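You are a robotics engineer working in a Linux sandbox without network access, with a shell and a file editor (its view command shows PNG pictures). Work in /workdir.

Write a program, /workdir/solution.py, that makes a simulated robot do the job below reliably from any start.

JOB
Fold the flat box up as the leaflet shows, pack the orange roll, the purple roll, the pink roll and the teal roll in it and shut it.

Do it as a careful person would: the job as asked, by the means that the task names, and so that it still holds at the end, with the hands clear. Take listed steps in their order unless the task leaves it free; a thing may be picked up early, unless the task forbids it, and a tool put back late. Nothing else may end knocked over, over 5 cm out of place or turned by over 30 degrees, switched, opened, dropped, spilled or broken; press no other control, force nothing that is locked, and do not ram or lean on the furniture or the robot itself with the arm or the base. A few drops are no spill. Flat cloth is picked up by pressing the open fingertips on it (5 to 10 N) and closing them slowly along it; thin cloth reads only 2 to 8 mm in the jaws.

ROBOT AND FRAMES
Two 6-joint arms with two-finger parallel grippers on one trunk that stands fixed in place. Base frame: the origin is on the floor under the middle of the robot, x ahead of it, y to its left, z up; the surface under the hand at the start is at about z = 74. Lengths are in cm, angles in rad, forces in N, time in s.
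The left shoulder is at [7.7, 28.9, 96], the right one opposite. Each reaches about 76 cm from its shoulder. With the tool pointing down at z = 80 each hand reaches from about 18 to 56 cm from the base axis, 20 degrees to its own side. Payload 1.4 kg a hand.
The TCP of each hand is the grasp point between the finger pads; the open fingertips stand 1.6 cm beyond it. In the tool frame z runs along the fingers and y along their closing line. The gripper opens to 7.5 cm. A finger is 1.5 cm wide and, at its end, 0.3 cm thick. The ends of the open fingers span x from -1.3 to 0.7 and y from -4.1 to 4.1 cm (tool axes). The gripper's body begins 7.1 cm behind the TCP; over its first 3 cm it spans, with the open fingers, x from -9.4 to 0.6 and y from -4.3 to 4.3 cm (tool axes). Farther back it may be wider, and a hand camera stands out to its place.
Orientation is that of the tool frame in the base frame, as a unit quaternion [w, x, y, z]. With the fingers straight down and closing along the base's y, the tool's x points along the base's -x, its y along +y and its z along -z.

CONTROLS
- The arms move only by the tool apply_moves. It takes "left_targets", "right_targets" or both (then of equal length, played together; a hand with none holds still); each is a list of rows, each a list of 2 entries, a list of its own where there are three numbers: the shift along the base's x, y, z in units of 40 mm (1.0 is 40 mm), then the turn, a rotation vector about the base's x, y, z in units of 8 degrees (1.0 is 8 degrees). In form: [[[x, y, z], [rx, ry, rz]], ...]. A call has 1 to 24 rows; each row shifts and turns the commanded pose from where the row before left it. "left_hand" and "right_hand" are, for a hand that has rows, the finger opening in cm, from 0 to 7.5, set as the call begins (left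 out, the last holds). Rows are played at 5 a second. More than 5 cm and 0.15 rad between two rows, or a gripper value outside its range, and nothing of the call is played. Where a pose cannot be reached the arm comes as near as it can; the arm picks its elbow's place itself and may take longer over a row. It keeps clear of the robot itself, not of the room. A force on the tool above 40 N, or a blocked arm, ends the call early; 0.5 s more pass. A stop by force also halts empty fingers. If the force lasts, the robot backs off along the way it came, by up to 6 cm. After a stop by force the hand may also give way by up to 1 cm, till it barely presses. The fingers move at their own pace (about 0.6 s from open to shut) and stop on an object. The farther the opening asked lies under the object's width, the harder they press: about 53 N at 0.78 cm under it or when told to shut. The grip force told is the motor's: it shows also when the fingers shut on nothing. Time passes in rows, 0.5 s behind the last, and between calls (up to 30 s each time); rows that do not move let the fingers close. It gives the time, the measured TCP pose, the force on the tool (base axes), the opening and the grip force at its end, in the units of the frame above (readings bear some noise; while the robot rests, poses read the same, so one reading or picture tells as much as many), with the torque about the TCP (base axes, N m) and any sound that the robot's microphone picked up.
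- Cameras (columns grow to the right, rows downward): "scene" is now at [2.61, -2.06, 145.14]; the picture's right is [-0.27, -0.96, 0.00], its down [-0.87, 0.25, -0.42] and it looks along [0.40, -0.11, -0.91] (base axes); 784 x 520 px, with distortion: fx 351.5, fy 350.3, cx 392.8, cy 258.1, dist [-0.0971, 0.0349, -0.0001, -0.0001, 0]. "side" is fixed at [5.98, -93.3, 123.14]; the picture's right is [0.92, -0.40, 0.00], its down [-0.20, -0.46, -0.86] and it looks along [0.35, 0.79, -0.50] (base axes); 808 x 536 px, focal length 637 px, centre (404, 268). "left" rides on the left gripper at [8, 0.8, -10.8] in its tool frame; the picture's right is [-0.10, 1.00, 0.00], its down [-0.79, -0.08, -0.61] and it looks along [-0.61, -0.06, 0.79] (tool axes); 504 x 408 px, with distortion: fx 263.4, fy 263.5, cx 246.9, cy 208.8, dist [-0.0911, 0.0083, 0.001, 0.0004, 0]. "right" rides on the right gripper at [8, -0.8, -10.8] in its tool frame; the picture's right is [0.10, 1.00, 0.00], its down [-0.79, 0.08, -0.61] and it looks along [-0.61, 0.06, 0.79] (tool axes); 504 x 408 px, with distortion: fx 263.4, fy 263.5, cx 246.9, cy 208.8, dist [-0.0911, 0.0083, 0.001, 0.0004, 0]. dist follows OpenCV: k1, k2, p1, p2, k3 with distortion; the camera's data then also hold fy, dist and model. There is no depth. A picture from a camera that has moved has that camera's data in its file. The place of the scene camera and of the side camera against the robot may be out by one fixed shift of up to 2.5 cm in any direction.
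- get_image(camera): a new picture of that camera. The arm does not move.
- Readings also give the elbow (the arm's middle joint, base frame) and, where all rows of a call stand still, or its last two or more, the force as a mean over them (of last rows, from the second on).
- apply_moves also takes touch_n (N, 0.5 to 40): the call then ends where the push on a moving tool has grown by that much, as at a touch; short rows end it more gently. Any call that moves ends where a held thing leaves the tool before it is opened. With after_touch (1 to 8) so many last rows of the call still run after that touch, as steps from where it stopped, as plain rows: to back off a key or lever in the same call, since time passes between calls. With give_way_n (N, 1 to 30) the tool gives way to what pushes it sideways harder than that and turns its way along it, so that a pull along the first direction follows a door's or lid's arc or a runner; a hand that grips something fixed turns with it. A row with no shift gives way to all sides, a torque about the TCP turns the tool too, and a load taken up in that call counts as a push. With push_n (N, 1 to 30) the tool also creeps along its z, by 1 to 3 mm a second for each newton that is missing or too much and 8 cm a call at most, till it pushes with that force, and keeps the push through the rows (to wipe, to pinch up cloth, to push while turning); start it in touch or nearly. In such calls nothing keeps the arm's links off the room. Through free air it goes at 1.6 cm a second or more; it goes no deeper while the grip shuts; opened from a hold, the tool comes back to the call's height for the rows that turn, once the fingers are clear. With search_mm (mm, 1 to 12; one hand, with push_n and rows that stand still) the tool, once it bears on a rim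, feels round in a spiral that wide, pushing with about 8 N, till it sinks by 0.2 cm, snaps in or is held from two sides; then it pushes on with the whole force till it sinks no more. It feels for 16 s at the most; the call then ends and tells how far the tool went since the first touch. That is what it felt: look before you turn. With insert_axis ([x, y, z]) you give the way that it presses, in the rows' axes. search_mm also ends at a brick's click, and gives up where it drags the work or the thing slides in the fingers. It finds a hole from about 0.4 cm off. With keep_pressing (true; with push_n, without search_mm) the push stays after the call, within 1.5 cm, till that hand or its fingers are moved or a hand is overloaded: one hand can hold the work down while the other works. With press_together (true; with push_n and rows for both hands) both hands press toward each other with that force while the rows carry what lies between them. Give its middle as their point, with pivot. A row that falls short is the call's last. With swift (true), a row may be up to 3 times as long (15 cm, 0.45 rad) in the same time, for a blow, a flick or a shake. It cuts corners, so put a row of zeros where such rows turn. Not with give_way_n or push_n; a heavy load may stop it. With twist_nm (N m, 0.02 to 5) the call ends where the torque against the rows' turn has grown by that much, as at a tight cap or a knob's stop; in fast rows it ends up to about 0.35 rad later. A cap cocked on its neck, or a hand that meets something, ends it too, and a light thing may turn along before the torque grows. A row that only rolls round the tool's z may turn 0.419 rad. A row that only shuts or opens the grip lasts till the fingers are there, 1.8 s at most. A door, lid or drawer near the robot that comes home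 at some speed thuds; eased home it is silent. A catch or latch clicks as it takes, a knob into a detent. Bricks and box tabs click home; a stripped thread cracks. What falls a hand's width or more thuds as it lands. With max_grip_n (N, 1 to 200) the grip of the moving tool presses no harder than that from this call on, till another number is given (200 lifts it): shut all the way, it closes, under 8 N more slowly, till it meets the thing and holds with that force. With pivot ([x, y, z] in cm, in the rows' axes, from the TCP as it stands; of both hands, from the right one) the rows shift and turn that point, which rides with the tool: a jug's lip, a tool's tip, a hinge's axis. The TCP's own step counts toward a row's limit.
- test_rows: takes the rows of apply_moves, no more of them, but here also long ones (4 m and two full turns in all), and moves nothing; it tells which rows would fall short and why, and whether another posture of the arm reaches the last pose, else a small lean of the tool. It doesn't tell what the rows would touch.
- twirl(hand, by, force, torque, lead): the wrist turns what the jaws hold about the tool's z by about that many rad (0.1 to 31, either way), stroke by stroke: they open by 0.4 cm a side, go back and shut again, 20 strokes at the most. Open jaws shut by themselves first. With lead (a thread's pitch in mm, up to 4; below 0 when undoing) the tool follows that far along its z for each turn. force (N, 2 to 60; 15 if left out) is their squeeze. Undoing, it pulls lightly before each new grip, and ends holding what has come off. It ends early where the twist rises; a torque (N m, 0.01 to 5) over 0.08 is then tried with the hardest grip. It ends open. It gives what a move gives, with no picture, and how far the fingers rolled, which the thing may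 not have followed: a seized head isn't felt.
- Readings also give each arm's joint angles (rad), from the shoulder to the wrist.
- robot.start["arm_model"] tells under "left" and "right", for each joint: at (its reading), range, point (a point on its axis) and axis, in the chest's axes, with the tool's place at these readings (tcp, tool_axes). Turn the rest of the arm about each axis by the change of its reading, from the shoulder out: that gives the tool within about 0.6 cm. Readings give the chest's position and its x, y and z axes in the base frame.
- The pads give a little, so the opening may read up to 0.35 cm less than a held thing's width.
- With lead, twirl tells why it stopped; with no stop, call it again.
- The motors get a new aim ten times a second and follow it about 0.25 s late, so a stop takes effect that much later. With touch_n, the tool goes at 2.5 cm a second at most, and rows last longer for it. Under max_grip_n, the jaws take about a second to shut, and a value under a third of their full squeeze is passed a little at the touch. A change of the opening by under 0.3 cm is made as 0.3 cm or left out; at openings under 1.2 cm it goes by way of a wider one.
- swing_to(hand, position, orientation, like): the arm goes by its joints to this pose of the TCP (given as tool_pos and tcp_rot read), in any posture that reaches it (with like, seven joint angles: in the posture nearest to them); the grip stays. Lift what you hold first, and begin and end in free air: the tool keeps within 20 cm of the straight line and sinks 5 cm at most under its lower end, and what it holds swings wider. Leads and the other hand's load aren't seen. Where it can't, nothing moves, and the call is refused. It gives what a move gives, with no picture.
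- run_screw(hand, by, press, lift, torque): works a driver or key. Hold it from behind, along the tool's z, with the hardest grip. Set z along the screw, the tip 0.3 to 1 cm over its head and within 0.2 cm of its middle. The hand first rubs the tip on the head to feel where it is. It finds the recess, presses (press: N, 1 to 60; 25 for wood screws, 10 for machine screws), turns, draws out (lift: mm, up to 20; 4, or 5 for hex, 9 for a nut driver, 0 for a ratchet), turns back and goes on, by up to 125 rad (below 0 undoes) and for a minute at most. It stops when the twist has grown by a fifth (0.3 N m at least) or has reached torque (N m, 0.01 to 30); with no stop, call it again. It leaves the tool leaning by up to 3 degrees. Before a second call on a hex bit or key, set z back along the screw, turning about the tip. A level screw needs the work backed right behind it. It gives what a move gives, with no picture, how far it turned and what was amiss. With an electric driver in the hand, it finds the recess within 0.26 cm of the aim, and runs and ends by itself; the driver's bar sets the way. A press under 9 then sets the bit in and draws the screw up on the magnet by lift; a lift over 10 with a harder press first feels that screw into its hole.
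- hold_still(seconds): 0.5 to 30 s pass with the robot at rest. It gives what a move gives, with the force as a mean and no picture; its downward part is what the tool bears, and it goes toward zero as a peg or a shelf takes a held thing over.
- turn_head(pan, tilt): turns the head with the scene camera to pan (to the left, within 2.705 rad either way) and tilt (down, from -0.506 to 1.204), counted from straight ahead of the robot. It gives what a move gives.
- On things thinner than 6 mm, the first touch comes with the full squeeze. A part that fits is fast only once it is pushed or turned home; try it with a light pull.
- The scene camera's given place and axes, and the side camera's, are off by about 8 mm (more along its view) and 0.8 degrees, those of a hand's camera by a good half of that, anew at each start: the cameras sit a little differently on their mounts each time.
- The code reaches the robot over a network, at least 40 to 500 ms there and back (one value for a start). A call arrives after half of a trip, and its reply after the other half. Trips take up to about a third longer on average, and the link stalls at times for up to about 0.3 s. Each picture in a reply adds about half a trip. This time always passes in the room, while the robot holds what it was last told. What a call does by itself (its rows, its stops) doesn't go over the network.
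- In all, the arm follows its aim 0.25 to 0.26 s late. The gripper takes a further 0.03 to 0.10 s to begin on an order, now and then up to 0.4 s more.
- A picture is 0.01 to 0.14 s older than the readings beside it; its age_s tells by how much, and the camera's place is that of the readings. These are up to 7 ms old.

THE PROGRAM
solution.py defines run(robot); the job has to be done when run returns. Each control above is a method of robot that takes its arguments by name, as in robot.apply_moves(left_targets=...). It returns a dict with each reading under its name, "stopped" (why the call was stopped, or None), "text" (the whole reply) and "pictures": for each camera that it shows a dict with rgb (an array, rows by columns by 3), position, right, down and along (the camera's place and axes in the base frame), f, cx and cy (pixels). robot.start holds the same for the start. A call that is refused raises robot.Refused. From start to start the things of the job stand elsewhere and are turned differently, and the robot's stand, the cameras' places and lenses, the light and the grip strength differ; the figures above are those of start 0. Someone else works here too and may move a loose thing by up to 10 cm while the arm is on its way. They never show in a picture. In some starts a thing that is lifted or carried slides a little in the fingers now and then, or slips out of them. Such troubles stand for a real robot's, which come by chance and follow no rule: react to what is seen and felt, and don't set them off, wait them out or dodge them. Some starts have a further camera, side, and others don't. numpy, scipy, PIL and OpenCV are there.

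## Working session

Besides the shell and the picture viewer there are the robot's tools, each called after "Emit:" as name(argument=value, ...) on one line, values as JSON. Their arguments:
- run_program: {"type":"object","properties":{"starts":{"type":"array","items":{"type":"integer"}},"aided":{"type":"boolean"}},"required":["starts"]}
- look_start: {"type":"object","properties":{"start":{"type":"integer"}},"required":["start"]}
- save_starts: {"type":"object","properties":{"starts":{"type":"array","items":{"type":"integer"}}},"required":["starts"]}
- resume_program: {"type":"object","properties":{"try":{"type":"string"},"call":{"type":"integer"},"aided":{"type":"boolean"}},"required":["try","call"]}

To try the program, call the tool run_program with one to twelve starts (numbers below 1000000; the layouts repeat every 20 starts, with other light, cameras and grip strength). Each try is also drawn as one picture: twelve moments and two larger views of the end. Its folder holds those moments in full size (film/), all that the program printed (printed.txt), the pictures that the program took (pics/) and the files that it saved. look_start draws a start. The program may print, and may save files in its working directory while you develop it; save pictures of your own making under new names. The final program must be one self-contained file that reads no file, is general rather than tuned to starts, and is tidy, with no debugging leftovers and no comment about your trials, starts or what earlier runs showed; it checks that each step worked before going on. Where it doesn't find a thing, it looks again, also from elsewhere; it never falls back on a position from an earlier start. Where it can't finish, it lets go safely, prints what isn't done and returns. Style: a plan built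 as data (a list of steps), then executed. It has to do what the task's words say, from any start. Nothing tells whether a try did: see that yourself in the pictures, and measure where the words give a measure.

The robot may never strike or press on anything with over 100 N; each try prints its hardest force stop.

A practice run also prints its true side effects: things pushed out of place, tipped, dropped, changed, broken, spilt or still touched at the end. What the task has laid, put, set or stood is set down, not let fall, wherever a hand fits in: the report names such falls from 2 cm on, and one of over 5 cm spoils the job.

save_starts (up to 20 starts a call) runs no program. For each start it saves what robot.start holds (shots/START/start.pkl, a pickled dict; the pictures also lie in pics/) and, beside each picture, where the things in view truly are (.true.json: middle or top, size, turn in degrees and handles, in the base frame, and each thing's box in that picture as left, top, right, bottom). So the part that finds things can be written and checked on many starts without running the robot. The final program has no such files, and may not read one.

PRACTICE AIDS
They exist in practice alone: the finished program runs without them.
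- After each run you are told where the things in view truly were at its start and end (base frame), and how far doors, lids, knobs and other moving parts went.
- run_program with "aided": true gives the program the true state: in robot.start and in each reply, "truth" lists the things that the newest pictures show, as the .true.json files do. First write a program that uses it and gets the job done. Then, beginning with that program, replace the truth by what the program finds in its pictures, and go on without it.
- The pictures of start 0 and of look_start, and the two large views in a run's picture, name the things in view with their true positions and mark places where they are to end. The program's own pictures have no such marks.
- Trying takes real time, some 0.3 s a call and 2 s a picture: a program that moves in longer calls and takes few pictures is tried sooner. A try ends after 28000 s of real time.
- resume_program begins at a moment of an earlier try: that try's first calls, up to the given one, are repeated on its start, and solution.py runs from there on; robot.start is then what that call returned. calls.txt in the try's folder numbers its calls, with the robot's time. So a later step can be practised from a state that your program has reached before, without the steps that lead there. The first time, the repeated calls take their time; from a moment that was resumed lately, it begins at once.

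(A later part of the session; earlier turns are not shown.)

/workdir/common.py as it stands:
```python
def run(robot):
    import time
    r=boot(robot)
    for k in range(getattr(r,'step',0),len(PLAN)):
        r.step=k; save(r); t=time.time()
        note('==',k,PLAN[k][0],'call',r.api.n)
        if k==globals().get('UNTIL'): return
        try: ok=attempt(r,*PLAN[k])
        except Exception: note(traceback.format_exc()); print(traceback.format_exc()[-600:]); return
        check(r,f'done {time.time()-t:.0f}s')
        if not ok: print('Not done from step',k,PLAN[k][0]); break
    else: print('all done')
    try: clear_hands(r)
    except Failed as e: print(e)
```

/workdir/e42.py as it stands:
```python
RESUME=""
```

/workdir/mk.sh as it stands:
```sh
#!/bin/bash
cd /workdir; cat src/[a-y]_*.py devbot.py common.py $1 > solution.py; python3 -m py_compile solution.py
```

```bash
cd /workdir && ./mk.sh e42.py && cat devbot.py | head -120
```

```text
# ======== dev harness
import pickle,glob,sys,traceback
np.set_printoptions(precision=2,suppress=True,linewidth=200)
TRUE={'left side':'far side','right side':'near side','left front ear':'far front ear','right front ear':'near front ear','left back ear':'far back ear','right back ear':'near back ear','left lid wing':'far wing','right lid wing':'near wing','lid flap':'flap'}
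class Api:
    def __init__(s,r): s.r=r; s.start=r.start; s.T={}; s.n=0; s.t=r.start['time_s']; s.see(r.start); s.ex=None; s.keys=set()
    def see(s,o):
        s.fresh=set()
        for t in o.get('truth') or []:
            n=t['name'].replace('flat box ',''); n=TRUE.get(n,n); s.T[n]=t; s.fresh.add(n)
    def __getattr__(s,name):
        if name=='Refused': return s.r.Refused
        def f(**k):
            s.k=k; o=getattr(s.r,name)(**k); s.n+=1; s.see(o); s.t=o.get('time_s',s.t); s.o=o
            if o.get('stopped'): note('STOP',s.n,o['stopped'][:110])
            ex=[l for l in o['text'].split('\n') if l.split(':')[0] not in o and l.strip()] if name=='apply_moves' else s.ex
            if ex and ex!=s.ex: note('TEXT',s.n,[l[:200] for l in ex[:3]])
            s.ex=ex
            for key in o:
                if key not in s.start and key not in('stopped','text','truth','heard','taken') and 'stop' not in key and 'mean' not in key and 'allow' not in key and (key not in s.keys or 'reach' in key): s.keys.add(key); note('KEY',s.n,key,str(o[key])[:200])
            if o.get('heard'): note('HEARD',s.n,o['heard'])
            return o
        return f
HIST={}
def save(r,tag=''):
    st=dict(arms={h:{k:v for k,v in a.__dict__.items() if k!='first_view'} for h,a in r.arms.items()},box=r.box and (r.box.place,r.box.angles),rest={k:v for k,v in r.__dict__.items() if k not in('api','arms','box','seen','bracing','carrying')},bracing=r.bracing and r.bracing.name,n=r.api.n,T=r.api.T)
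    HIST[r.api.t]=pickle.dumps(st); pickle.dump(HIST,open('state.pkl','wb'))
def boot(robot):
    if robot.start['time_s']==0: r=Robot(Api(robot))
    else:
        r=Robot.__new__(Robot); r.api=Api(robot); r.arms={h:Arm.__new__(Arm) for h in HANDS}
        H=pickle.load(open(glob.glob(f'/workdir/runs/{RESUME}*/state.pkl')[0],'rb')); HIST.update({t:v for t,v in H.items() if t<=robot.start['time_s']+.7})
        st=pickle.loads(HIST[max(HIST)]); assert abs(max(HIST)-robot.start['time_s'])<1.5,(max(HIST),robot.start['time_s'])
        for h,a in st['arms'].items(): r.arms[h].__dict__.update({'unsure':False,**a})
        r.clicks=0; r.carrying=None; r.found_at=30; r.box=st['box'] and Box(*st['box']); r.__dict__.update(st['rest']); r.bracing=r.arms.get(st.get('bracing')); r.api.n=st['n']; r.api.T={**st['T'],**r.api.T}
    globals()["CUR"]=r; return r
def truebox(r):
    T=r.api.T; b=T['flat box']
    return Box([*b['centre'][:2],(b['yaw']+360)%360-180],{n:T[n]['now'] if n in T else 0. for n in NAMES[1:]})
def say(r,tag,arm=None,parts=(),extra=''):
    T=r.api.T; out=f'{r.api.n} {tag}:'
    if arm:
        p,R=arm.now; g=arm.pose(arm.goal)
        out+=f' dp{((p-g[0])@r.box.R).round(1)} dr{(np.degrees(rotation_vector(R@g[1].T))@r.box.R).round(0)} F{(arm.felt[:3]@r.box.R).round(0)} o{arm.opening:.2f} g{arm.squeeze:.0f}'
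    out+=' | '+' '.join(f"{n}={T[n]['now']:.0f}{'' if n in r.api.fresh else '*'}/{r.box.angles[n]:.0f}" for n in parts if n in T)
    if 'flat box' in T: b=truebox(r); out+=f" B{b.place[:2]}{b.place[2]:.0f}/{r.box.place.round(1)}"
    print(out,extra)
def looked(r,camera,fit,tries):
    if globals().get('MOCK'): return
    trace('look',camera,f'{fit.agree}/{fit.count}',V(fit.change[:3]),V(np.degrees(fit.change[3:])),[round(t[0]) for t in tries]); snap(r,fit)
    if 'flat box' in r.api.T:
        d={k:v for k,v in fit.view.__dict__.items() if k not in('brown','light','rgb')}
        pickle.dump((d,fit.box.place,fit.box.angles,truebox(r).angles,r.api.fresh),open(f'look_{r.api.n:04d}.pkl','wb'))
SAID={}
def check(r,tag):
    if 'flat box' in r.api.T and r.box and not globals().get('MOCK'):
        t=truebox(r); now={n:f'{t.angles[n]:.0f}/{r.box.angles[n]:.0f}' for n in SHORT}
        ch=[n for n in SHORT if np.abs(np.array([t.angles[n],r.box.angles[n]])-SAID.get(n,0)).max()>2.5]; SAID.update({n:np.array([t.angles[n],r.box.angles[n]]) for n in ch})
        note(r.api.n,tag,*(SHORT[n]+now[n] for n in ch),'B'+V(t.place,0),'d'+V(t.place-r.box.place))
    else: note(r.api.n,tag,r.box and V(r.box.place,0))
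SHORT={'far side':'fs','near side':'ns','far front ear':'ffe','near front ear':'nfe','far back ear':'fbe','near back ear':'nbe','front wall':'fw','wall top':'wt','inner wall':'iw','back wall':'bw','lid':'lid','far wing':'fwg','near wing':'nwg','flap':'flap'}
_take=Robot.take; LAST={}
def V(v,d=1): return ','.join(f'{x:.{d}f}'.replace('-0.0','0.0') if d else str(int(round(x))) for x in v)
def take(r,reply):
    _take(r,reply); api=r.api; fr=[f for f in traceback.extract_stack()[:-1] if f.name not in('play','move','<module>')][-1]
    out=f'{api.n} {fr.name}:{fr.lineno}'; B=r.box.R if r.box else np.eye(3)
    for h,a in r.arms.items():
        if h+'_targets' in api.k or api.k.get('hand')==h:
            p,R=a.now; g=a.pose(a.goal)
            out+=f' {h[0].upper()}{len(api.k.get(h+"_targets",[]))} e{V((p+TIP*R[:,2]-g[0]-TIP*g[1][:,2])@B)} r{V(np.degrees(rotation_vector(R@g[1].T))@B,0)} F{V(a.felt[:3]@B,0)} T{V(a.felt[3:]@B,0)} o{a.opening:.1f}g{a.squeeze:.0f}'
            d=np.linalg.norm(a.told[0]-a.reading[0])
            if d>6: out+=f' d{d:.0f}/{np.linalg.norm(rotation_vector(a.told[1]@a.reading[1].T)):.2f}/{np.abs(a.joints(*a.told)-a.joints(*a.reading)).max():.2f}'
    ch=[n for n in SHORT if n in api.T and abs(api.T[n]['now']-LAST.get(n,0))>.9]; LAST.update({n:api.T[n]['now'] for n in ch})
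    out+=' | '+' '.join(f'{SHORT[n]}{LAST[n]:.0f}' for n in ch)
    if 'flat box' in api.T:
        b=np.r_[truebox(r).place,api.T['flat box']['centre'][2]-74.1]
        if np.abs((b-LAST.get('b',0))*[1,1,.3,1.5]).max()>.25: out+=' B'+V(b[:3+(b[3]>.15)]); LAST['b']=b
    open('log.txt','a').write(out+'\n'); return reply
Robot.take=take
def note(*a): print(*a,file=open('notes.txt','a')); print('#',*a,file=open('log.txt','a'))
def snap(r,fit,name=None):
    view,box=fit.view,fit.box
    s=1.3; im=cv2.resize(view.rgb[:,:,::-1],None,fx=s,fy=s); P,N,O=card_edges(view,box)
    if len(P):
        off,ok=edge_offsets(view,P,N,3)
        for u,o,k in zip(view.project(P),off,ok): cv2.circle(im,tuple(int(v) for v in (u+.5)*s),1,(0,255,0) if k and abs(o)<1.5 else (0,0,255),-1)
    cv2.imwrite(f'fit_{r.api.n:04d}{name or ""}.jpg',im)
def trace(*a): print('#',*a,file=open('log.txt','a'))
TT={}
def T1(cut,roll,total=None,slipped=0):
    r,arm=cut.robot,cut.arm
    if 'flat box' not in r.api.T: TT['o'].append(f'| {roll:.0f}:{total} o{arm.opening:.2f} g{arm.squeeze:.0f} F{arm.felt[2]:.0f}'); return
    t=truebox(r); d=(t.place-TT.setdefault('b',t.place))[:2]
    TT['o'].append(f'| {roll:.0f}:{"+".join("%.0f"%t.angles[n] for n in cut.chain)} o{arm.opening:.1f} g{arm.squeeze:.0f} F{arm.felt[:3]@cut.out:.0f},{arm.felt[2]:.0f}'+(f' c{arm.felt[3:]@cut.axis/max(arm.felt[2],5):.0f}' if total is None else '')+(f' b{d@cut.out[:2]:.1f}' if np.abs(d).max()>.15 else ''))
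def T0(cut,roll,S): TT.clear(); TT['o']=[f'S{S}']; T1(cut,roll)
def T2(cut,reached): note('FOLD',SHORT[cut.chain[-1]],f'{cut.rests.sum():.0f}>{reached:.0f}','est %.0f'%sum(cut.robot.box.angles[n] for n in cut.chain),'rest',*("%.0f"%truebox(cut.robot).angles[n] for n in cut.chain if 'flat box' in cut.robot.api.T),*TT['o'])
```

Emit:
run_program(starts=[4,9,11,14], aided=true)

```text
start 4: the program ran to its end; ended at 2202 s after 1168 calls; force stops 0; side effects: none; picture: runs/106_start4/film.png
truly, at the start (base frame, cm): flat box middle [32.6, -15.0, 74.1], turned -157.0 degrees; orange roll middle [31.0, 20.2, 75.5], turned -141.0 degrees; flat box inside top [32.6, -15.2, 74.3], turned -157.0 degrees; purple roll middle [30.8, 11.6, 75.5], turned -106.0 degrees; pink roll middle [39.6, 20.1, 75.5], turned -71.0 degrees; teal roll middle [39.4, 11.5, 75.5], turned -36.0 degrees; label roll tray middle [35.2, 15.8, 74.6], turned -91.0 degrees; flat box inner wall middle [26.6, -1.1, 74.1], turned to 0.0 degrees (shut 90.0, open 0.0); flat box front wall middle [28.4, -5.3, 74.1], turned to -0.0 degrees (shut 90.0, open 0.0); flat box wall top middle [27.5, -3.1, 74.1], turned to 0.0 degrees (shut 90.0, open 0.0); flat box right front ear middle [19.1, -9.1, 74.1], turned to 0.0 degrees (shut 90.0, open 0.0); flat box left front ear middle [37.7, -1.2, 74.1], turned to 0.0 degrees (shut 90.0, open 0.0); flat box right side middle [23.3, -19.0, 74.1], turned to 0.0 degrees (shut 90.0, open 0.0); flat box left side middle [41.9, -11.1, 74.1], turned to 0.0 degrees (shut 90.0, open 0.0); flat box back wall middle [36.7, -24.8, 74.1], turned to -0.0 degrees (shut 90.0, open 0.0); flat box right back ear middle [27.4, -28.7, 74.1], turned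 to 0.0 degrees (shut 90.0, open 0.0)
truly, at the end (base frame, cm): flat box middle [32.0, -45.1, 74.2], turned 171.0 degrees; orange roll middle [31.0, 20.2, 75.5], turned -141.0 degrees; flat box inside top [32.0, -45.2, 74.3], turned 171.0 degrees; purple roll middle [30.8, 11.6, 75.5], turned -106.0 degrees; pink roll middle [39.6, 20.1, 75.5], turned -71.0 degrees; teal roll middle [39.4, 11.5, 75.5], turned -36.0 degrees; flat box right back ear middle [24.6, -52.4, 76.4], turned to 88.4 degrees (shut 90.0, open 0.0); flat box right side middle [23.7, -43.8, 76.1], turned to 81.8 degrees (shut 90.0, open 0.0); flat box back wall middle [30.4, -55.6, 74.2], turned to -0.0 degrees (shut 90.0, open 0.0); flat box right lid wing middle [19.8, -64.4, 74.2], turned to 0.0 degrees (shut 90.0, open 0.0); flat box left back ear middle [37.0, -54.4, 76.5], turned to 85.3 degrees (shut 90.0, open 0.0); flat box lid middle [28.9, -65.6, 74.1], turned to 0.0 degrees (shut 90.0, open 0.0); flat box right front ear middle [27.3, -35.8, 76.4], turned to 86.7 degrees (shut 90.0, open 0.0); flat box left side middle [40.4, -46.3, 76.1], turned to 79.2 degrees (shut 90.0, open 0.0); label roll tray middle [35.2, 15.8, 74.6], turned -91.0 degrees; flat box left lid wing middle [38.0, -67.2, 74.2], turned to 0.1 degrees (shut 90.0, open 0.0)
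truly, parts that move: flat box inner wall turns from 90 (shut) to 0 (open) degrees: 0 at the start, -1.3 to 15.5 on the way, 3.9 at the end; flat box front wall turns from 90 (shut) to 0 (open) degrees: -0 at the start, -2.9 to 2.6 on the way, 1.2 at the end; flat box wall top turns from 90 (shut) to 0 (open) degrees: 0 at the start, -0.2 to 59 on the way, 29.7 at the end; flat box right front ear turns from 90 (shut) to 0 (open) degrees: 0 at the start, -13.4 to 161.9 on the way, 86.7 at the end; flat box left front ear turns from 90 (shut) to 0 (open) degrees: 0 at the start, -6 to 144.4 on the way, 77.5 at the end; flat box right side turns from 90 (shut) to 0 (open) degrees: 0 at the start, 0 to 140.5 on the way, 81.8 at the end; flat box left side turns from 90 (shut) to 0 (open) degrees: 0 at the start, 0 to 140 on the way, 79.2 at the end; flat box back wall turns from 90 (shut) to 0 (open) degrees: -0 at the start, -1.5 to 0.7 on the way, -0 at the end
Trying to fold the front wall up: the inner wall does not come off the table
Trying to fold the front wall up: the box is not seen where it should be
Trying to fold the front wall up: the inner wall does not come off the table
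Trying to fold the front wall up: the box is not seen where it should be
Trying to fold the front wall up: the box is not seen where it should be
Not done from step 10 fold the front wall up

start 9: the program ran to its end; ended at 2475 s after 1286 calls; force stops 1, the hardest at 40 N; side effects: none; picture: runs/106_start9/film.png
truly, at the start (base frame, cm): flat box middle [43.9, -13.4, 74.1], turned -170.0 degrees; orange roll middle [41.6, 24.7, 75.5], turned -147.0 degrees; flat box inside top [43.9, -13.5, 74.3], turned -170.0 degrees; purple roll middle [40.5, 16.2, 75.5], turned -112.0 degrees; pink roll middle [50.1, 23.7, 75.5], turned -77.0 degrees; teal roll middle [49.1, 15.1, 75.5], turned -42.0 degrees; flat box right front ear middle [32.1, -4.5, 74.1], turned to 0.0 degrees (shut 90.0, open 0.0); flat box right side middle [33.9, -15.1, 74.1], turned to 0.0 degrees (shut 90.0, open 0.0); flat box front wall middle [42.1, -2.9, 74.1], turned to -0.0 degrees (shut 90.0, open 0.0); flat box wall top middle [41.7, -0.6, 74.1], turned to 0.0 degrees (shut 90.0, open 0.0); flat box inner wall middle [41.3, 1.6, 74.1], turned to 0.0 degrees (shut 90.0, open 0.0); label roll tray middle [45.3, 19.9, 74.6], turned -97.0 degrees; flat box right back ear middle [35.7, -25.5, 74.1], turned to 0.0 degrees (shut 90.0, open 0.0); flat box left front ear middle [52.0, -1.1, 74.1], turned to 0.0 degrees (shut 90.0, open 0.0); flat box back wall middle [45.7, -23.8, 74.1], turned to -0.0 degrees (shut 90.0, open 0.0); flat box left side middle [53.9, -11.7, 74.1], turned to 0.0 degrees (shut 90.0, open 0.0)
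truly, at the end (base frame, cm): flat box middle [32.5, -40.5, 74.2], turned 174.0 degrees; orange roll middle [41.6, 24.7, 75.5], turned -147.0 degrees; flat box inside top [32.5, -40.6, 74.3], turned 174.0 degrees; purple roll middle [40.5, 16.2, 75.5], turned -112.0 degrees; pink roll middle [50.1, 23.7, 75.5], turned -77.0 degrees; teal roll middle [49.1, 15.1, 75.5], turned -42.0 degrees; flat box right back ear middle [25.4, -48.1, 76.4], turned to 89.5 degrees (shut 90.0, open 0.0); flat box right lid wing middle [21.1, -60.3, 74.2], turned to 0.1 degrees (shut 90.0, open 0.0); flat box right side middle [24.1, -39.5, 76.1], turned to 80.9 degrees (shut 90.0, open 0.0); flat box back wall middle [31.4, -51.0, 74.2], turned to -0.0 degrees (shut 90.0, open 0.0); flat box lid middle [30.2, -61.1, 74.1], turned to 0.0 degrees (shut 90.0, open 0.0); flat box left back ear middle [37.7, -49.5, 76.3], turned to 87.5 degrees (shut 90.0, open 0.0); flat box lid flap middle [29.2, -70.7, 74.2], turned to 0.1 degrees (shut 90.0, open 0.0); door lever middle [13.9, 67.2, 102.1], turned to -0.0 degrees (shut 0.0, open 40.0); flat box right front ear middle [27.4, -31.5, 76.5], turned to 89.7 degrees (shut 90.0, open 0.0); flat box left lid wing middle [39.3, -62.3, 74.2], turned to 0.4 degrees (shut 90.0, open 0.0)
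truly, parts that move: flat box right front ear turns from 90 (shut) to 0 (open) degrees: 0 at the start, -15.9 to 165 on the way, 89.7 at the end; flat box right side turns from 90 (shut) to 0 (open) degrees: 0 at the start, 0 to 141.7 on the way, 80.9 at the end; flat box front wall turns from 90 (shut) to 0 (open) degrees: -0 at the start, -0.4 to 1.3 on the way, 1.2 at the end; flat box wall top turns from 90 (shut) to 0 (open) degrees: 0 at the start, -0.2 to 65.5 on the way, 32.5 at the end; flat box inner wall turns from 90 (shut) to 0 (open) degrees: 0 at the start, -0.8 to 14.6 on the way, 1.4 at the end; flat box right back ear turns from 90 (shut) to 0 (open) degrees: 0 at the start, -15.8 to 165 on the way, 89.5 at the end; flat box left front ear turns from 90 (shut) to 0 (open) degrees: 0 at the start, -22.2 to 154 on the way, 83.2 at the end; flat box back wall turns from 90 (shut) to 0 (open) degrees: -0 at the start, -4 to 1 on the way, -0 at the end
Trying to fold the far side up: the fingers missed the far side
Trying to fold the far front ear in: stopped in row 3 (left hand): the arm was blocked (hand on something outside); the commanded pose is now the measured one
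Trying to fold the far front ear in: stopped in row 3 (left hand): the arm was blocked (hand on something outside); the commanded pose is now the measured one
Trying to fold the front wall up: the box is not seen where it should be
Trying to fold the front wall up: the box is not seen where it should be
Trying to fold the front wall up: the inner wall does not come off the table
Trying to fold the front wall up: the inner wall does not come off the table
Trying to fold the front wall up: the inner wall does not come off the table
Not done from step 10 fold the front wall up

start 11: the program ran to its end; ended at 1872 s after 983 calls; force stops 1, the hardest at 40 N; side effects: none; picture: runs/106_start11/film.png
truly, at the start (base frame, cm): flat box middle [40.1, -27.1, 74.1], turned -180.0 degrees; orange roll middle [41.1, 8.8, 75.5], turned -144.0 degrees; flat box inside top [40.1, -27.3, 74.3], turned -180.0 degrees; purple roll middle [40.4, 0.2, 75.5], turned -109.0 degrees; pink roll middle [49.6, 8.2, 75.5], turned -74.0 degrees; teal roll middle [49.0, -0.4, 75.5], turned -39.0 degrees; flat box right side middle [29.9, -27.1, 74.1], turned to 0.0 degrees (shut 90.0, open 0.0); flat box right front ear middle [30.0, -16.4, 74.1], turned to 0.0 degrees (shut 90.0, open 0.0); flat box front wall middle [40.1, -16.5, 74.1], turned to -0.0 degrees (shut 90.0, open 0.0); flat box wall top middle [40.1, -14.2, 74.1], turned to 0.0 degrees (shut 90.0, open 0.0); flat box inner wall middle [40.1, -11.9, 74.1], turned to 0.0 degrees (shut 90.0, open 0.0); label roll tray middle [45.0, 4.2, 74.6], turned -94.0 degrees; flat box right back ear middle [30.0, -37.6, 74.1], turned to 0.0 degrees (shut 90.0, open 0.0); flat box back wall middle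 [40.1, -37.7, 74.1], turned to -0.0 degrees (shut 90.0, open 0.0); flat box left side middle [50.2, -27.1, 74.1], turned to 0.0 degrees (shut 90.0, open 0.0); flat box left front ear middle [50.1, -16.3, 74.1], turned to 0.0 degrees (shut 90.0, open 0.0)
truly, at the end (base frame, cm): flat box middle [37.3, -19.4, 74.1], turned 150.0 degrees; orange roll middle [41.1, 9.0, 75.5], turned -145.0 degrees; flat box inside top [37.2, -19.5, 74.3], turned 150.0 degrees; purple roll middle [40.4, 0.4, 75.5], turned -110.0 degrees; pink roll middle [49.7, 8.3, 75.5], turned -75.0 degrees; teal roll middle [49.0, -0.2, 75.5], turned -40.0 degrees; door lever middle [13.9, 52.2, 102.1], turned to -0.0 degrees (shut 0.0, open 40.0); flat box lid flap middle [22.2, -45.8, 74.2], turned to 0.0 degrees (shut 90.0, open 0.0); flat box left lid wing middle [34.9, -42.2, 74.2], turned to 0.2 degrees (shut 90.0, open 0.0); flat box lid middle [27.0, -37.4, 74.2], turned to -0.9 degrees (shut 90.0, open 0.0); flat box right lid wing middle [18.9, -33.1, 74.2], turned to 0.0 degrees (shut 90.0, open 0.0); flat box left back ear middle [38.7, -29.9, 76.5], turned to 87.6 degrees (shut 90.0, open 0.0); flat box back wall middle [32.0, -28.6, 74.2], turned to 0.7 degrees (shut 90.0, open 0.0); flat box right back ear middle [27.5, -23.5, 76.5], turned to 88.7 degrees (shut 90.0, open 0.0); flat box left side middle [44.7, -23.6, 76.1], turned to 77.0 degrees (shut 90.0, open 0.0)
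truly, parts that move: flat box right side turns from 90 (shut) to 0 (open) degrees: 0 at the start, 0 to 139.6 on the way, 76.8 at the end; flat box right front ear turns from 90 (shut) to 0 (open) degrees: 0 at the start, -11.3 to 162.2 on the way, 88.1 at the end; flat box front wall turns from 90 (shut) to 0 (open) degrees: -0 at the start, -1.3 to 95.1 on the way, 15.1 at the end; flat box wall top turns from 90 (shut) to 0 (open) degrees: 0 at the start, -3.8 to 75.5 on the way, 18.1 at the end; flat box inner wall turns from 90 (shut) to 0 (open) degrees: 0 at the start, -1.2 to 138.8 on the way, 81.9 at the end; flat box right back ear turns from 90 (shut) to 0 (open) degrees: 0 at the start, -11.3 to 164.1 on the way, 88.7 at the end; flat box back wall turns from 90 (shut) to 0 (open) degrees: -0 at the start, -1 to 16.5 on the way, 0.7 at the end; flat box left side turns from 90 (shut) to 0 (open) degrees: 0 at the start, 0 to 137.4 on the way, 77 at the end
Trying to fold the front wall up: the box is not seen where it should be
Trying to roll the inner wall in and lock its tabs: the inner wall does not go down
Trying to roll the inner wall in and lock its tabs: the box is not seen where it should be
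Trying to roll the inner wall in and lock its tabs: the fingers found nothing to stand on
Trying to roll the inner wall in and lock its tabs: the fingers found nothing to stand on
Trying to roll the inner wall in and lock its tabs: the fingers found nothing to stand on
Not done from step 11 roll the inner wall in and lock its tabs

start 14: the program ran to its end; ended at 1868 s after 865 calls; force stops 0; side effects: none; picture: runs/106_start14/film.png
truly, at the start (base frame, cm): flat box middle [35.2, -19.3, 74.1], turned 147.0 degrees; orange roll middle [31.4, 14.2, 75.5], turned -146.0 degrees; flat box inside top [35.1, -19.4, 74.3], turned 147.0 degrees; purple roll middle [30.5, 5.6, 75.5], turned -111.0 degrees; pink roll middle [40.0, 13.2, 75.5], turned -76.0 degrees; teal roll middle [39.0, 4.7, 75.5], turned -41.0 degrees; label roll tray middle [35.2, 9.4, 74.6], turned -96.0 degrees; flat box right front ear middle [32.5, -4.8, 74.1], turned to 0.0 degrees (shut 90.0, open 0.0); flat box right side middle [26.7, -13.8, 74.1], turned to 0.0 degrees (shut 90.0, open 0.0); flat box front wall middle [40.9, -10.3, 74.1], turned to -0.0 degrees (shut 90.0, open 0.0); flat box inner wall middle [43.4, -6.5, 74.1], turned to 0.0 degrees (shut 90.0, open 0.0); flat box right back ear middle [21.0, -22.7, 74.1], turned to 0.0 degrees (shut 90.0, open 0.0); flat box wall top middle [42.2, -8.4, 74.1], turned to 0.0 degrees (shut 90.0, open 0.0); flat box back wall middle [29.5, -28.2, 74.1], turned to -0.0 degrees (shut 90.0, open 0.0); flat box left side middle [43.7, -24.7, 74.1], turned to 0.0 degrees (shut 90.0, open 0.0); flat box left front ear middle [49.5, -15.7, 74.1], turned to 0.0 degrees (shut 90.0, open 0.0)
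truly, at the end (base frame, cm): flat box middle [34.7, -12.9, 74.1], turned 179.0 degrees; orange roll middle [31.4, 14.3, 75.5], turned -146.0 degrees; flat box inside top [34.7, -13.1, 74.3], turned 179.0 degrees; purple roll middle [30.5, 5.7, 75.5], turned -111.0 degrees; pink roll middle [40.0, 13.3, 75.5], turned -76.0 degrees; teal roll middle [39.0, 4.8, 75.5], turned -41.0 degrees; flat box lid flap middle [34.0, -43.2, 74.6], turned to 18.3 degrees (shut 90.0, open 0.0); flat box right lid wing middle [26.8, -33.7, 75.6], turned to 100.5 degrees (shut 90.0, open 0.0); door lever middle [3.9, 57.2, 102.1], turned to -0.0 degrees (shut 0.0, open 40.0); flat box lid middle [34.2, -33.6, 74.1], turned to -0.0 degrees (shut 90.0, open 0.0); flat box left lid wing middle [41.9, -34.1, 75.6], turned to 92.0 degrees (shut 90.0, open 0.0); label roll tray middle [35.2, 9.5, 74.6], turned -96.0 degrees; flat box right back ear middle [28.5, -21.1, 76.1], turned to 91.3 degrees (shut 90.0, open 0.0); flat box back wall middle [34.4, -23.5, 74.1], turned to 0.0 degrees (shut 90.0, open 0.0)
truly, parts that move: flat box right front ear turns from 90 (shut) to 0 (open) degrees: 0 at the start, -25.8 to 163.2 on the way, 89.5 at the end; flat box right side turns from 90 (shut) to 0 (open) degrees: 0 at the start, 0 to 147.3 on the way, 89 at the end; flat box front wall turns from 90 (shut) to 0 (open) degrees: -0 at the start, -3.2 to 90.9 on the way, 89.2 at the end; flat box inner wall turns from 90 (shut) to 0 (open) degrees: 0 at the start, -2.1 to 108.6 on the way, 88 at the end; flat box right back ear turns from 90 (shut) to 0 (open) degrees: 0 at the start, -26.2 to 164.6 on the way, 91.3 at the end; flat box wall top turns from 90 (shut) to 0 (open) degrees: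 0 at the start, -0.1 to 98.6 on the way, 91 at the end; flat box back wall turns from 90 (shut) to 0 (open) degrees: -0 at the start, -1.6 to 0.8 on the way, 0 at the end; flat box left side turns from 90 (shut) to 0 (open) degrees: 0 at the start, 0 to 144.7 on the way, 89 at the end
Trying to fold the flap in and the back wall up: stopped in row 1 (left hand): the arm was blocked (hand on something outside); the commanded pose is now the measured one
Traceback (most recent call last):
  File "solution.py", line 2418, in run
    try: ok=attempt(r,*PLAN[k])
            ~~~~~~~^^^^^^^^^^^^
  File "solution.py", line 2307, in attempt
    action(robot, *arguments)
    ~~~~~~^^^^^^^^^^^^^^^^^^^
  File "solution.py", line 2245, in lift_back
    flap = [({}, plan_thumb, ["flap"])] * (robot.box.angles["flap"] < 14)
           ~~~~~~~~~~~~~~~~~~~~~~~~~~~~~^~~~~~~~~~~~~~~~~~~~~~~~~~~~~~~~~
TypeError: can't multiply sequence by non-int of type 'numpy.bool'
```

```bash
cd /workdir && cat src/e_roll.py && cat src/d_fold.py
```

```text
# ---------------------------------------------------------------- folding a panel off the table

STICKS, SLIDES = 36, 62  # slants between a panel and a pad: below one its edge sticks, above the other it slides
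PRESS, INWARD = 22, 3    # how the thumb bears on the card, N
PINCHED = 12             # from this angle on, an edge is high enough to be pinched
CREASE_YIELD = 1.25      # N cm for each cm of crease
CREASE_LENGTH = {name: 3.5 if "ear" in name else 15 if "wing" in name else 14.4 if name == "flap" else 16 for name in NAMES}
WIDTH = {"far side": 3.92, "near side": 3.92, "front wall": 3.89, "wall top": .68, "inner wall": 3.71,
         "back wall": 3.92, "lid": 16.27, "flap": 3.1, "far wing": 3.1, "near wing": 3.1}


def springs_back_to(angle):
    return np.maximum(.6 * (angle - 13), 0)


def crease_torque(name, angle, rest):
    return CREASE_YIELD * CREASE_LENGTH[name] * np.clip((angle - rest) / (15 + rest / 1.5), -1, 1)


def heading(degrees):
    return vec(cos(degrees), sin(degrees))


def cross(a, b):
    return a[0] * b[1] - a[1] * b[0]


class Section:
    """A hand in a cut across a chain of panels. Points are (out, up) from the first crease, which lies on the table."""

    def __init__(self, robot, arm, chain, along, lean, flip):
        self.robot, self.arm, self.chain = robot, arm, chain
        self.along, self.lean, self.flip = along, lean, flip
        self.widths = np.array([WIDTH[name] for name in chain])
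        self.aim()

    def aim(self):
        middle, self.axis = self.robot.box.crease(self.chain[0])
        self.axis = unit(self.axis * [1, 1, 0])
        self.middle, self.out = middle + self.axis * self.along, np.cross(UP, self.axis)
        self.rests = np.array([self.robot.box.angles[name] for name in self.chain])

    def point(self, out, up):
        return self.middle + self.out * out + UP * up

    def pose(self, point, roll, side=0, back=0):
        """The hand with its fingertips' line through point, which lies side cm outward of the jaws' middle."""
        R = tool(self.out, roll, self.lean, self.flip)
        corner = .55 * np.sign(self.lean * self.flip)
        return placed(self.point(*(point + back * heading(roll + 90))), R, (corner, self.flip * side, TIP))

    def thumbed(self, roll, opening, thumb, back=0):
        return self.pose(thumb, roll, -opening / 2, back)

    def bear(self, roll, opening, thumb, force, twist=0, **options):
        """Roll the hand about the thumb, which exerts a force on the card."""
        goal = self.thumbed(roll, opening, thumb)
        self.robot.move(self.arm, goal, load=self.load(goal, thumb, force, twist), **options)

    def load(self, pose, point, force, twist=0):
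        """A force (out, up) at a point, and a torque that folds."""
        return wrench(self.out * force[0] + UP * force[1], self.point(*point) - pose[0]) + np.r_[0, 0, 0, self.axis * twist]

    def bent(self, total):
        """The creases' angles where they share alike in raising the last panel to this angle."""
        return self.rests + (total - self.rests.sum()) / len(self.chain)

    def corners(self, angles):
        slopes = np.cumsum(angles)
        return np.cumsum(np.c_[np.r_[0, self.widths * cos(slopes)], np.r_[0, self.widths * sin(slopes)]], 0)

    def edge(self, angles):
        """The outer rim of the last panel's edge."""
        return self.corners(angles)[-1] + HALF * heading(sum(angles) - 90)

    def total_at(self, height):
        """The last panel's angle when its edge is at this height."""
        totals = np.arange(0, 91, 5.)
        return np.interp(height, [self.edge(self.bent(total))[1] for total in totals], totals)

    def grip(self, total, inset, depth, steepest=90):
        """The roll, the opening and the thumb's place that hold the panel at an angle; None if there are none.

        The thumb stands inset from the crease. The edge sticks depth up the other pad until the panel slants
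        enough to let it slide.
        """
        roll, way, deep = 0, heading(total), .38 * self.widths.sum()

        def roll_for(depth):
            roll = np.degrees(np.arctan2(*edge[::-1]) - np.arcsin(min(1, depth / np.linalg.norm(edge))))
            return roll if total - roll < 90 else np.degrees(np.arctan2(*(edge - depth * way)[::-1]))

        for _ in range(2):
            thumb = vec(-inset, HALF + .28 * sin(np.clip(roll, 0, steepest)))
            edge = self.edge(self.bent(total)) - thumb
            roll = roll_for(np.interp(total - roll_for(depth), (SLIDES, SLIDES + 25), (depth, deep)))
        locked, roll = roll > steepest > total - SLIDES, min(roll, steepest)
        opening = edge @ heading(roll) if total - roll < 90 else cross(edge, way) / sin(total - roll)
        return None if locked or opening < 1.3 or edge @ heading(roll) < .45 else (roll, opening, thumb)

    def pinch(self, angles, roll, depth, back=0):
        """With the edge depth up the outer pad and the inner fingertip on the panel: the pose and the opening."""
        slant = min(sum(angles) - roll, 90)
        opening = (depth * cos(slant) + 2 * HALF) / sin(slant)
        return self.pose(self.edge(angles), roll, opening / 2, back - depth), opening

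    def bending(self, pose, angles, press):
        """The load that bends the creases while it keeps the first one on the table."""
        return self.load(pose, (0, 0), (0, -press), crease_torque(self.chain[0], angles[0], self.rests[0]))

    def room(self, poses, opening, press=5, also=()):
        """For each pose how well the arm takes it; negative if it does not."""
        q = joints_of(self.arm, poses)
        touching = [PANELS[self.chain[0]][0]] + family(self.chain[0]) + list(also)
        room = np.minimum(self.arm.margin(q) * 10 - .5, 3 * (self.middle[0] - SURE_TABLE))
        reached = room > 0
        if reached.any():
            room[reached] = np.minimum(room[reached], self.robot.clearance(self.arm, q[reached], opening, None, touching, False, press) - .3)
        return room


def sections(robot, chain, leans=range(-30, 31, 10)):
    return [Section(robot, arm, chain, along, lean, flip)
            for arm in robot.arms.values() for along in (0, -1.5, 1.5, -3, 3) for lean in leans for flip in (1, -1)]


def first_grip(cut):
    """How far behind the crease the thumb can stand, and how far up the other pad the edge then lies."""
    width, rest = cut.widths.sum(), cut.rests.sum()
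    share, opening = (.38, WIDE - .5) if rest < 50 else (.6, 6.6)
    depth = np.clip(cut.edge(cut.rests)[1], 0, share * width)
    return next(d for d in np.arange(width + 1.5, 0, -.05) if cut.grip(rest, d, depth)[1] < opening), depth


def plan_thumb(robot, chain):
    """The hand and its place that fold a chain best. A panel that lies nearly flat only rises with an upright hand."""
    flat = sum(robot.box.angles[name] for name in chain) < 9
    cuts = sections(robot, chain, (0,) if flat else (0, -10, 10, -20, 20))
    inset, depth = first_grip(cuts[0])
    first, opening, thumb = cuts[0].grip(cuts[0].rests.sum(), inset, depth)
    rolls = np.r_[first, np.arange(38, first, -5.)[::-1]]

    def rate(cut):
        poses = [cut.thumbed(first, opening, thumb, 7)] + [cut.thumbed(roll, opening, thumb) for roll in rolls]
        rooms = np.minimum.accumulate(cut.room(poses, WIDE, PRESS))[1:]
        cut.steepest, room = rolls[rooms > 0].max(initial=0), rooms[rolls >= 20][0]
        if room <= 0:
            return 0
        strain = max(cut.arm.lead(cut.arm.joints(*poses[1]), wrench(-PRESS * UP)) - 8.3, 0)
        return max(.05, min(room, 1.5) / 4 + cut.steepest / 45 - abs(cut.lean) / 150 - abs(cut.along) / 70 - strain / 3)

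    return best_of(cuts, rate)


def plant_thumb(robot, chain, press=PRESS, inset=np.inf):
    """Press one finger on the card, at most inset behind a crease, with the other on the table at the panel's edge."""
    cut = planned(robot, plan_thumb, chain)
    arm, (farthest, depth) = cut.arm, first_grip(cut)
    inset = min(inset, farthest)
    roll, opening, thumb = cut.grip(cut.rests.sum(), inset, depth)
    roll, wide = roll - 1, min(opening + .6, WIDE)
    note("thumb", chain, arm.name, cut.along, cut.lean, cut.flip, cut.steepest, f"rest {cut.rests.sum():.0f} inset {inset:.1f} depth {depth:.1f}")
    robot.make_way(arm, [cut.thumbed(roll, wide, thumb, 7), cut.thumbed(cut.steepest, opening, thumb)])
    robot.travel(arm, cut.thumbed(roll, wide, thumb, 7), WIDE)
    robot.look(arm.name)
    cut.aim()
    robot.move(arm, cut.thumbed(roll, wide, thumb, 1.2), step=1, grip=wide, wait=1)
    robot.settle(arm, .25)
    cut.middle += UP * robot.land(arm, cut.thumbed(roll, wide, thumb))
    cut.bear(roll, opening, thumb, (0, -2), grip=opening - .2, squeeze=20, wait=3)
    for share in (.5, 1):
        cut.bear(roll, opening, thumb, share * vec(-INWARD, -press), wait=3)
    return cut, inset, depth


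def lift_thumb(robot, cut, inset, roll, reached, opening):
    for press in (.5 * PRESS, 1):
        cut.bear(np.clip(roll, 8, 25), opening, vec(-inset, 2 * HALF), (0, -press), swing=7, grip=opening, squeeze=20, wait=2)
    robot.rise(cut.arm)
    robot.box = robot.box.folded(dict(zip(cut.chain, np.maximum(cut.rests, springs_back_to(cut.bent(reached))))))


def fold(robot, chain, squeeze, inset):
    """With the thumb planted, the other finger carries a panel's edge up by friction, until one of them slips."""
    press, squash = max(PRESS, squeeze + 3), .012 * squeeze
    cut, inset, depth = plant_thumb(robot, chain, press, inset)
    arm, reached = cut.arm, cut.rests.sum()
    roll, opening, thumb = cut.grip(reached, inset, depth)
    robot.move(arm, load=arm.load, grip=opening - 2.5, squeeze=squeeze, wait=4)
    T0(cut, roll, squeeze)
    inset += np.clip(arm.opening + squash - opening, -.8, .3)
    for total in np.arange(reached + 7, 85, 7):
        grip = cut.grip(total, max(inset, .1), depth, cut.steepest)
        if not grip or springs_back_to(cut.bent(reached)).sum() > PINCHED + 3:
            break
        roll, opening, thumb = grip
        try:
            cut.bear(roll, opening, thumb, (-INWARD, -press if roll < 10 else -PRESS), 25, swing=4.5)
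        except Stopped:
            break
        slipped = max(opening - squash - arm.opening, 0) / cos(roll)
        T1(cut, roll, total, slipped)
        if arm.squeeze < 1.2 or slipped > 1:
            break
        reached = max(reached, min(total, cut.total_at(2 * HALF + arm.opening * sin(roll))))
        inset -= slipped
        cut.middle -= cut.out * slipped
    lift_thumb(robot, cut, inset, roll, reached, arm.opening + .6)
    T2(cut, reached)


def flatten(robot, chain, most):
    """Push a steep panel over to the angle most: with the thumb planted, the other fingertip pushes its face."""
    cut, inset, depth = plant_thumb(robot, chain)
    arm, reached, roll = cut.arm, cut.rests.sum(), 0
    for total in np.linspace(reached, most, 8)[1:]:
        grip = cut.grip(total, inset, depth, cut.steepest)
        if not grip:
            break
        roll, opening, thumb = grip
        try:
            cut.bear(roll, opening, thumb, (-2, -PRESS), 10, swing=4.5, grip=opening - .25, squeeze=20, wait=1)
        except Stopped:
            break
        trace(f"total {total:.0f} roll {roll:.0f} opening {opening:.2f} wider {arm.opening + .25 - opening:.2f} inset {inset:.2f}")
        reached = total
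    lift_thumb(robot, cut, inset, roll, reached, WIDE)
    return arm


def take_edge(robot, cut, roll, depth, closed, press):
    """Straddle a raised edge and shut the jaws on it, while the panel rises to the angles closed."""
    arm = cut.arm
    robot.travel(arm, cut.pinch(cut.rests, roll, depth, depth + 5)[0], 6)
    robot.look(arm.name)
    cut.aim()
    pose, opening = cut.pinch(cut.rests, roll, depth)
    robot.move(arm, cut.pinch(cut.rests, roll, depth, depth + 1)[0], step=1, grip=opening + 1.2, wait=1)
    robot.settle(arm, .25)
    if cut.edge(cut.rests)[1] - depth * cos(roll) < .4:
        cut.middle += UP * robot.land(arm, pose)
    else:
        robot.move(arm, pose, step=.4, wait=2)
    for share in (1 / 3, 2 / 3, 1):
        cut.middle += UP * .1
        angles = cut.rests + (closed - cut.rests) * share
        pose, opening = cut.pinch(angles, roll, depth)
        robot.move(arm, pose, load=cut.bending(pose, angles, press), grip=opening * (opening > 1.2), squeeze=200, step=.6, wait=2)
    if not arm.pinches():
        robot.box = robot.box.folded(dict.fromkeys(cut.chain, 2 / len(cut.chain)))
        raise Failed(f"the fingers missed the {cut.chain[-1]}")


def steer(robot, cut, start, end, depth, press, wait=0):
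    """Bend a pinched panel's chain from one set of angles to another."""
    count = max(1, int(np.ceil(max(np.abs(np.cumsum(end - start)).max() / 20, np.linalg.norm(cut.edge(end) - cut.edge(start)) / 5))))
    for i in range(count):
        stages = [start + (end - start) * (i + share) / count for share in (.25, .5, .75, 1)]
        poses = [cut.pinch(angles, sum(angles) - 90, depth)[0] for angles in stages]
        robot.move(cut.arm, *poses, swing=9, step=3, load=cut.bending(poses[-1], stages[-1], press), wait=wait * (i == count - 1))
        cut.rests = np.maximum(cut.rests, springs_back_to(stages[-1]))


def pinch_depth(cut, roll):
    """How far up the outer pad a raised edge can be taken."""
    return min(2.2, (cut.edge(cut.rests)[1] + HALF) / cos(roll), (cut.widths[-1] - .6) * sin(cut.rests.sum() - roll))


def plan_curl(robot, chain):
    rolls = np.arange(-25, 76, 5.)

    def rate(cut):
        turning = cut.room([cut.pinch(cut.bent(90 + roll), roll, 2)[0] for roll in rolls], 1)
        entering = cut.room([cut.pinch(cut.rests, roll, pinch_depth(cut, roll), back)[0] for roll in rolls[:6] for back in (0, 6)], 6)
        starts = np.flatnonzero(np.minimum(turning[:6], entering.reshape(-1, 2).min(1)) > 0)
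        if not len(starts):
            return 0
        first = starts[np.abs(rolls[starts] - np.clip(cut.rests.sum() - 40, -25, 0)).argmin()]
        cut.rolls = rolls[first], rolls[first + np.argmax(np.r_[turning[first:], -1] < 0) - 1]
        return (cut.rolls[1] - .4 * max(cut.rolls[0] - cut.rests.sum() + 40, 0) - abs(cut.lean) / 6 - abs(cut.along) / 3) / 35

    return best_of(sections(robot, chain), rate)


def curl(robot, chain):
    """Pinch a raised panel and turn it over, so that it springs back to a steep angle."""
    cut = planned(robot, plan_curl, chain)
    arm, (first, last), press = cut.arm, cut.rolls, 5
    depth = pinch_depth(cut, first)
    note("curl", chain, arm.name, cut.along, cut.lean, cut.flip, first, last, round(depth, 1))
    closed, over = cut.bent(90 + first), cut.bent(90 + last)
    robot.make_way(arm, [cut.pinch(cut.bent(90 + roll), roll, depth, back)[0] for roll in (first, last / 2, last) for back in (0, 7)])
    take_edge(robot, cut, first, depth, closed, press)
    steer(robot, cut, closed, over, depth, press, wait=2)
    eased = cut.bent(max(cut.rests.sum(), 90 + first))
    steer(robot, cut, over, eased, depth, 1, wait=1)
    robot.move(arm, grip=3, wait=3)
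    robot.move(arm, cut.pinch(eased, sum(eased) - 90, depth, depth + 4)[0], step=1.2, grip=4)
    robot.box = robot.box.folded(dict(zip(chain, cut.rests)))
    return arm


# ---------------------------------------------------------------- placing a hand

def tool(line, roll=0, lean=0, flip=1):
    """Fingers down and closing along the level way line. roll lifts the finger on that side,
    lean swings the fingers to the left of line, and flip = -1 puts the camera on the other side."""
    y = line * flip
    return turn(np.cross(line, UP), roll) @ turn(line, lean) @ np.c_[np.cross(UP, y), y, -UP]


def placed(point, R, tip=(0, 0, TIP)):
    """The pose that brings a point of the tool to a point in the room."""
    return point - R @ np.asarray(tip, float), R


def lifted(pose, by):
    return pose[0] + UP * by, pose[1]


def carried(pose, before, after, name):
    """Where a pose gets to that rides on a panel."""
    k = NAMES.index(name)
    Q = after.turns[k] @ before.turns[k].T
    return after.shifts[k] + (pose[0] - before.shifts[k]) @ Q.T, Q @ pose[1]


def joints_of(arm, poses):
    return arm.joints(np.array([p for p, _ in poses]), np.array([R for _, R in poses]))


def merit(robot, arm, poses, opening=WIDE, **options):
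    """How well the arm takes all these poses: negative if one is out of reach or not clear."""
    q = joints_of(arm, poses)
    margin = arm.margin(q).min()
    if margin < 0 or np.abs(np.diff(q[:, 5])).max(initial=0) > 2.5:
        return margin - 9
    return min(margin * 10 - .4, robot.clearance(arm, q, opening, **{"touching": NAMES, **options}).min())


def best_of(options, rate):
    """The highest rating, and the option that has it. Plans are rated so that 1 is good and 0 is impossible."""
    return max(((rate(option), option) for option in options), key=lambda pair: pair[0], default=(0, None))
```

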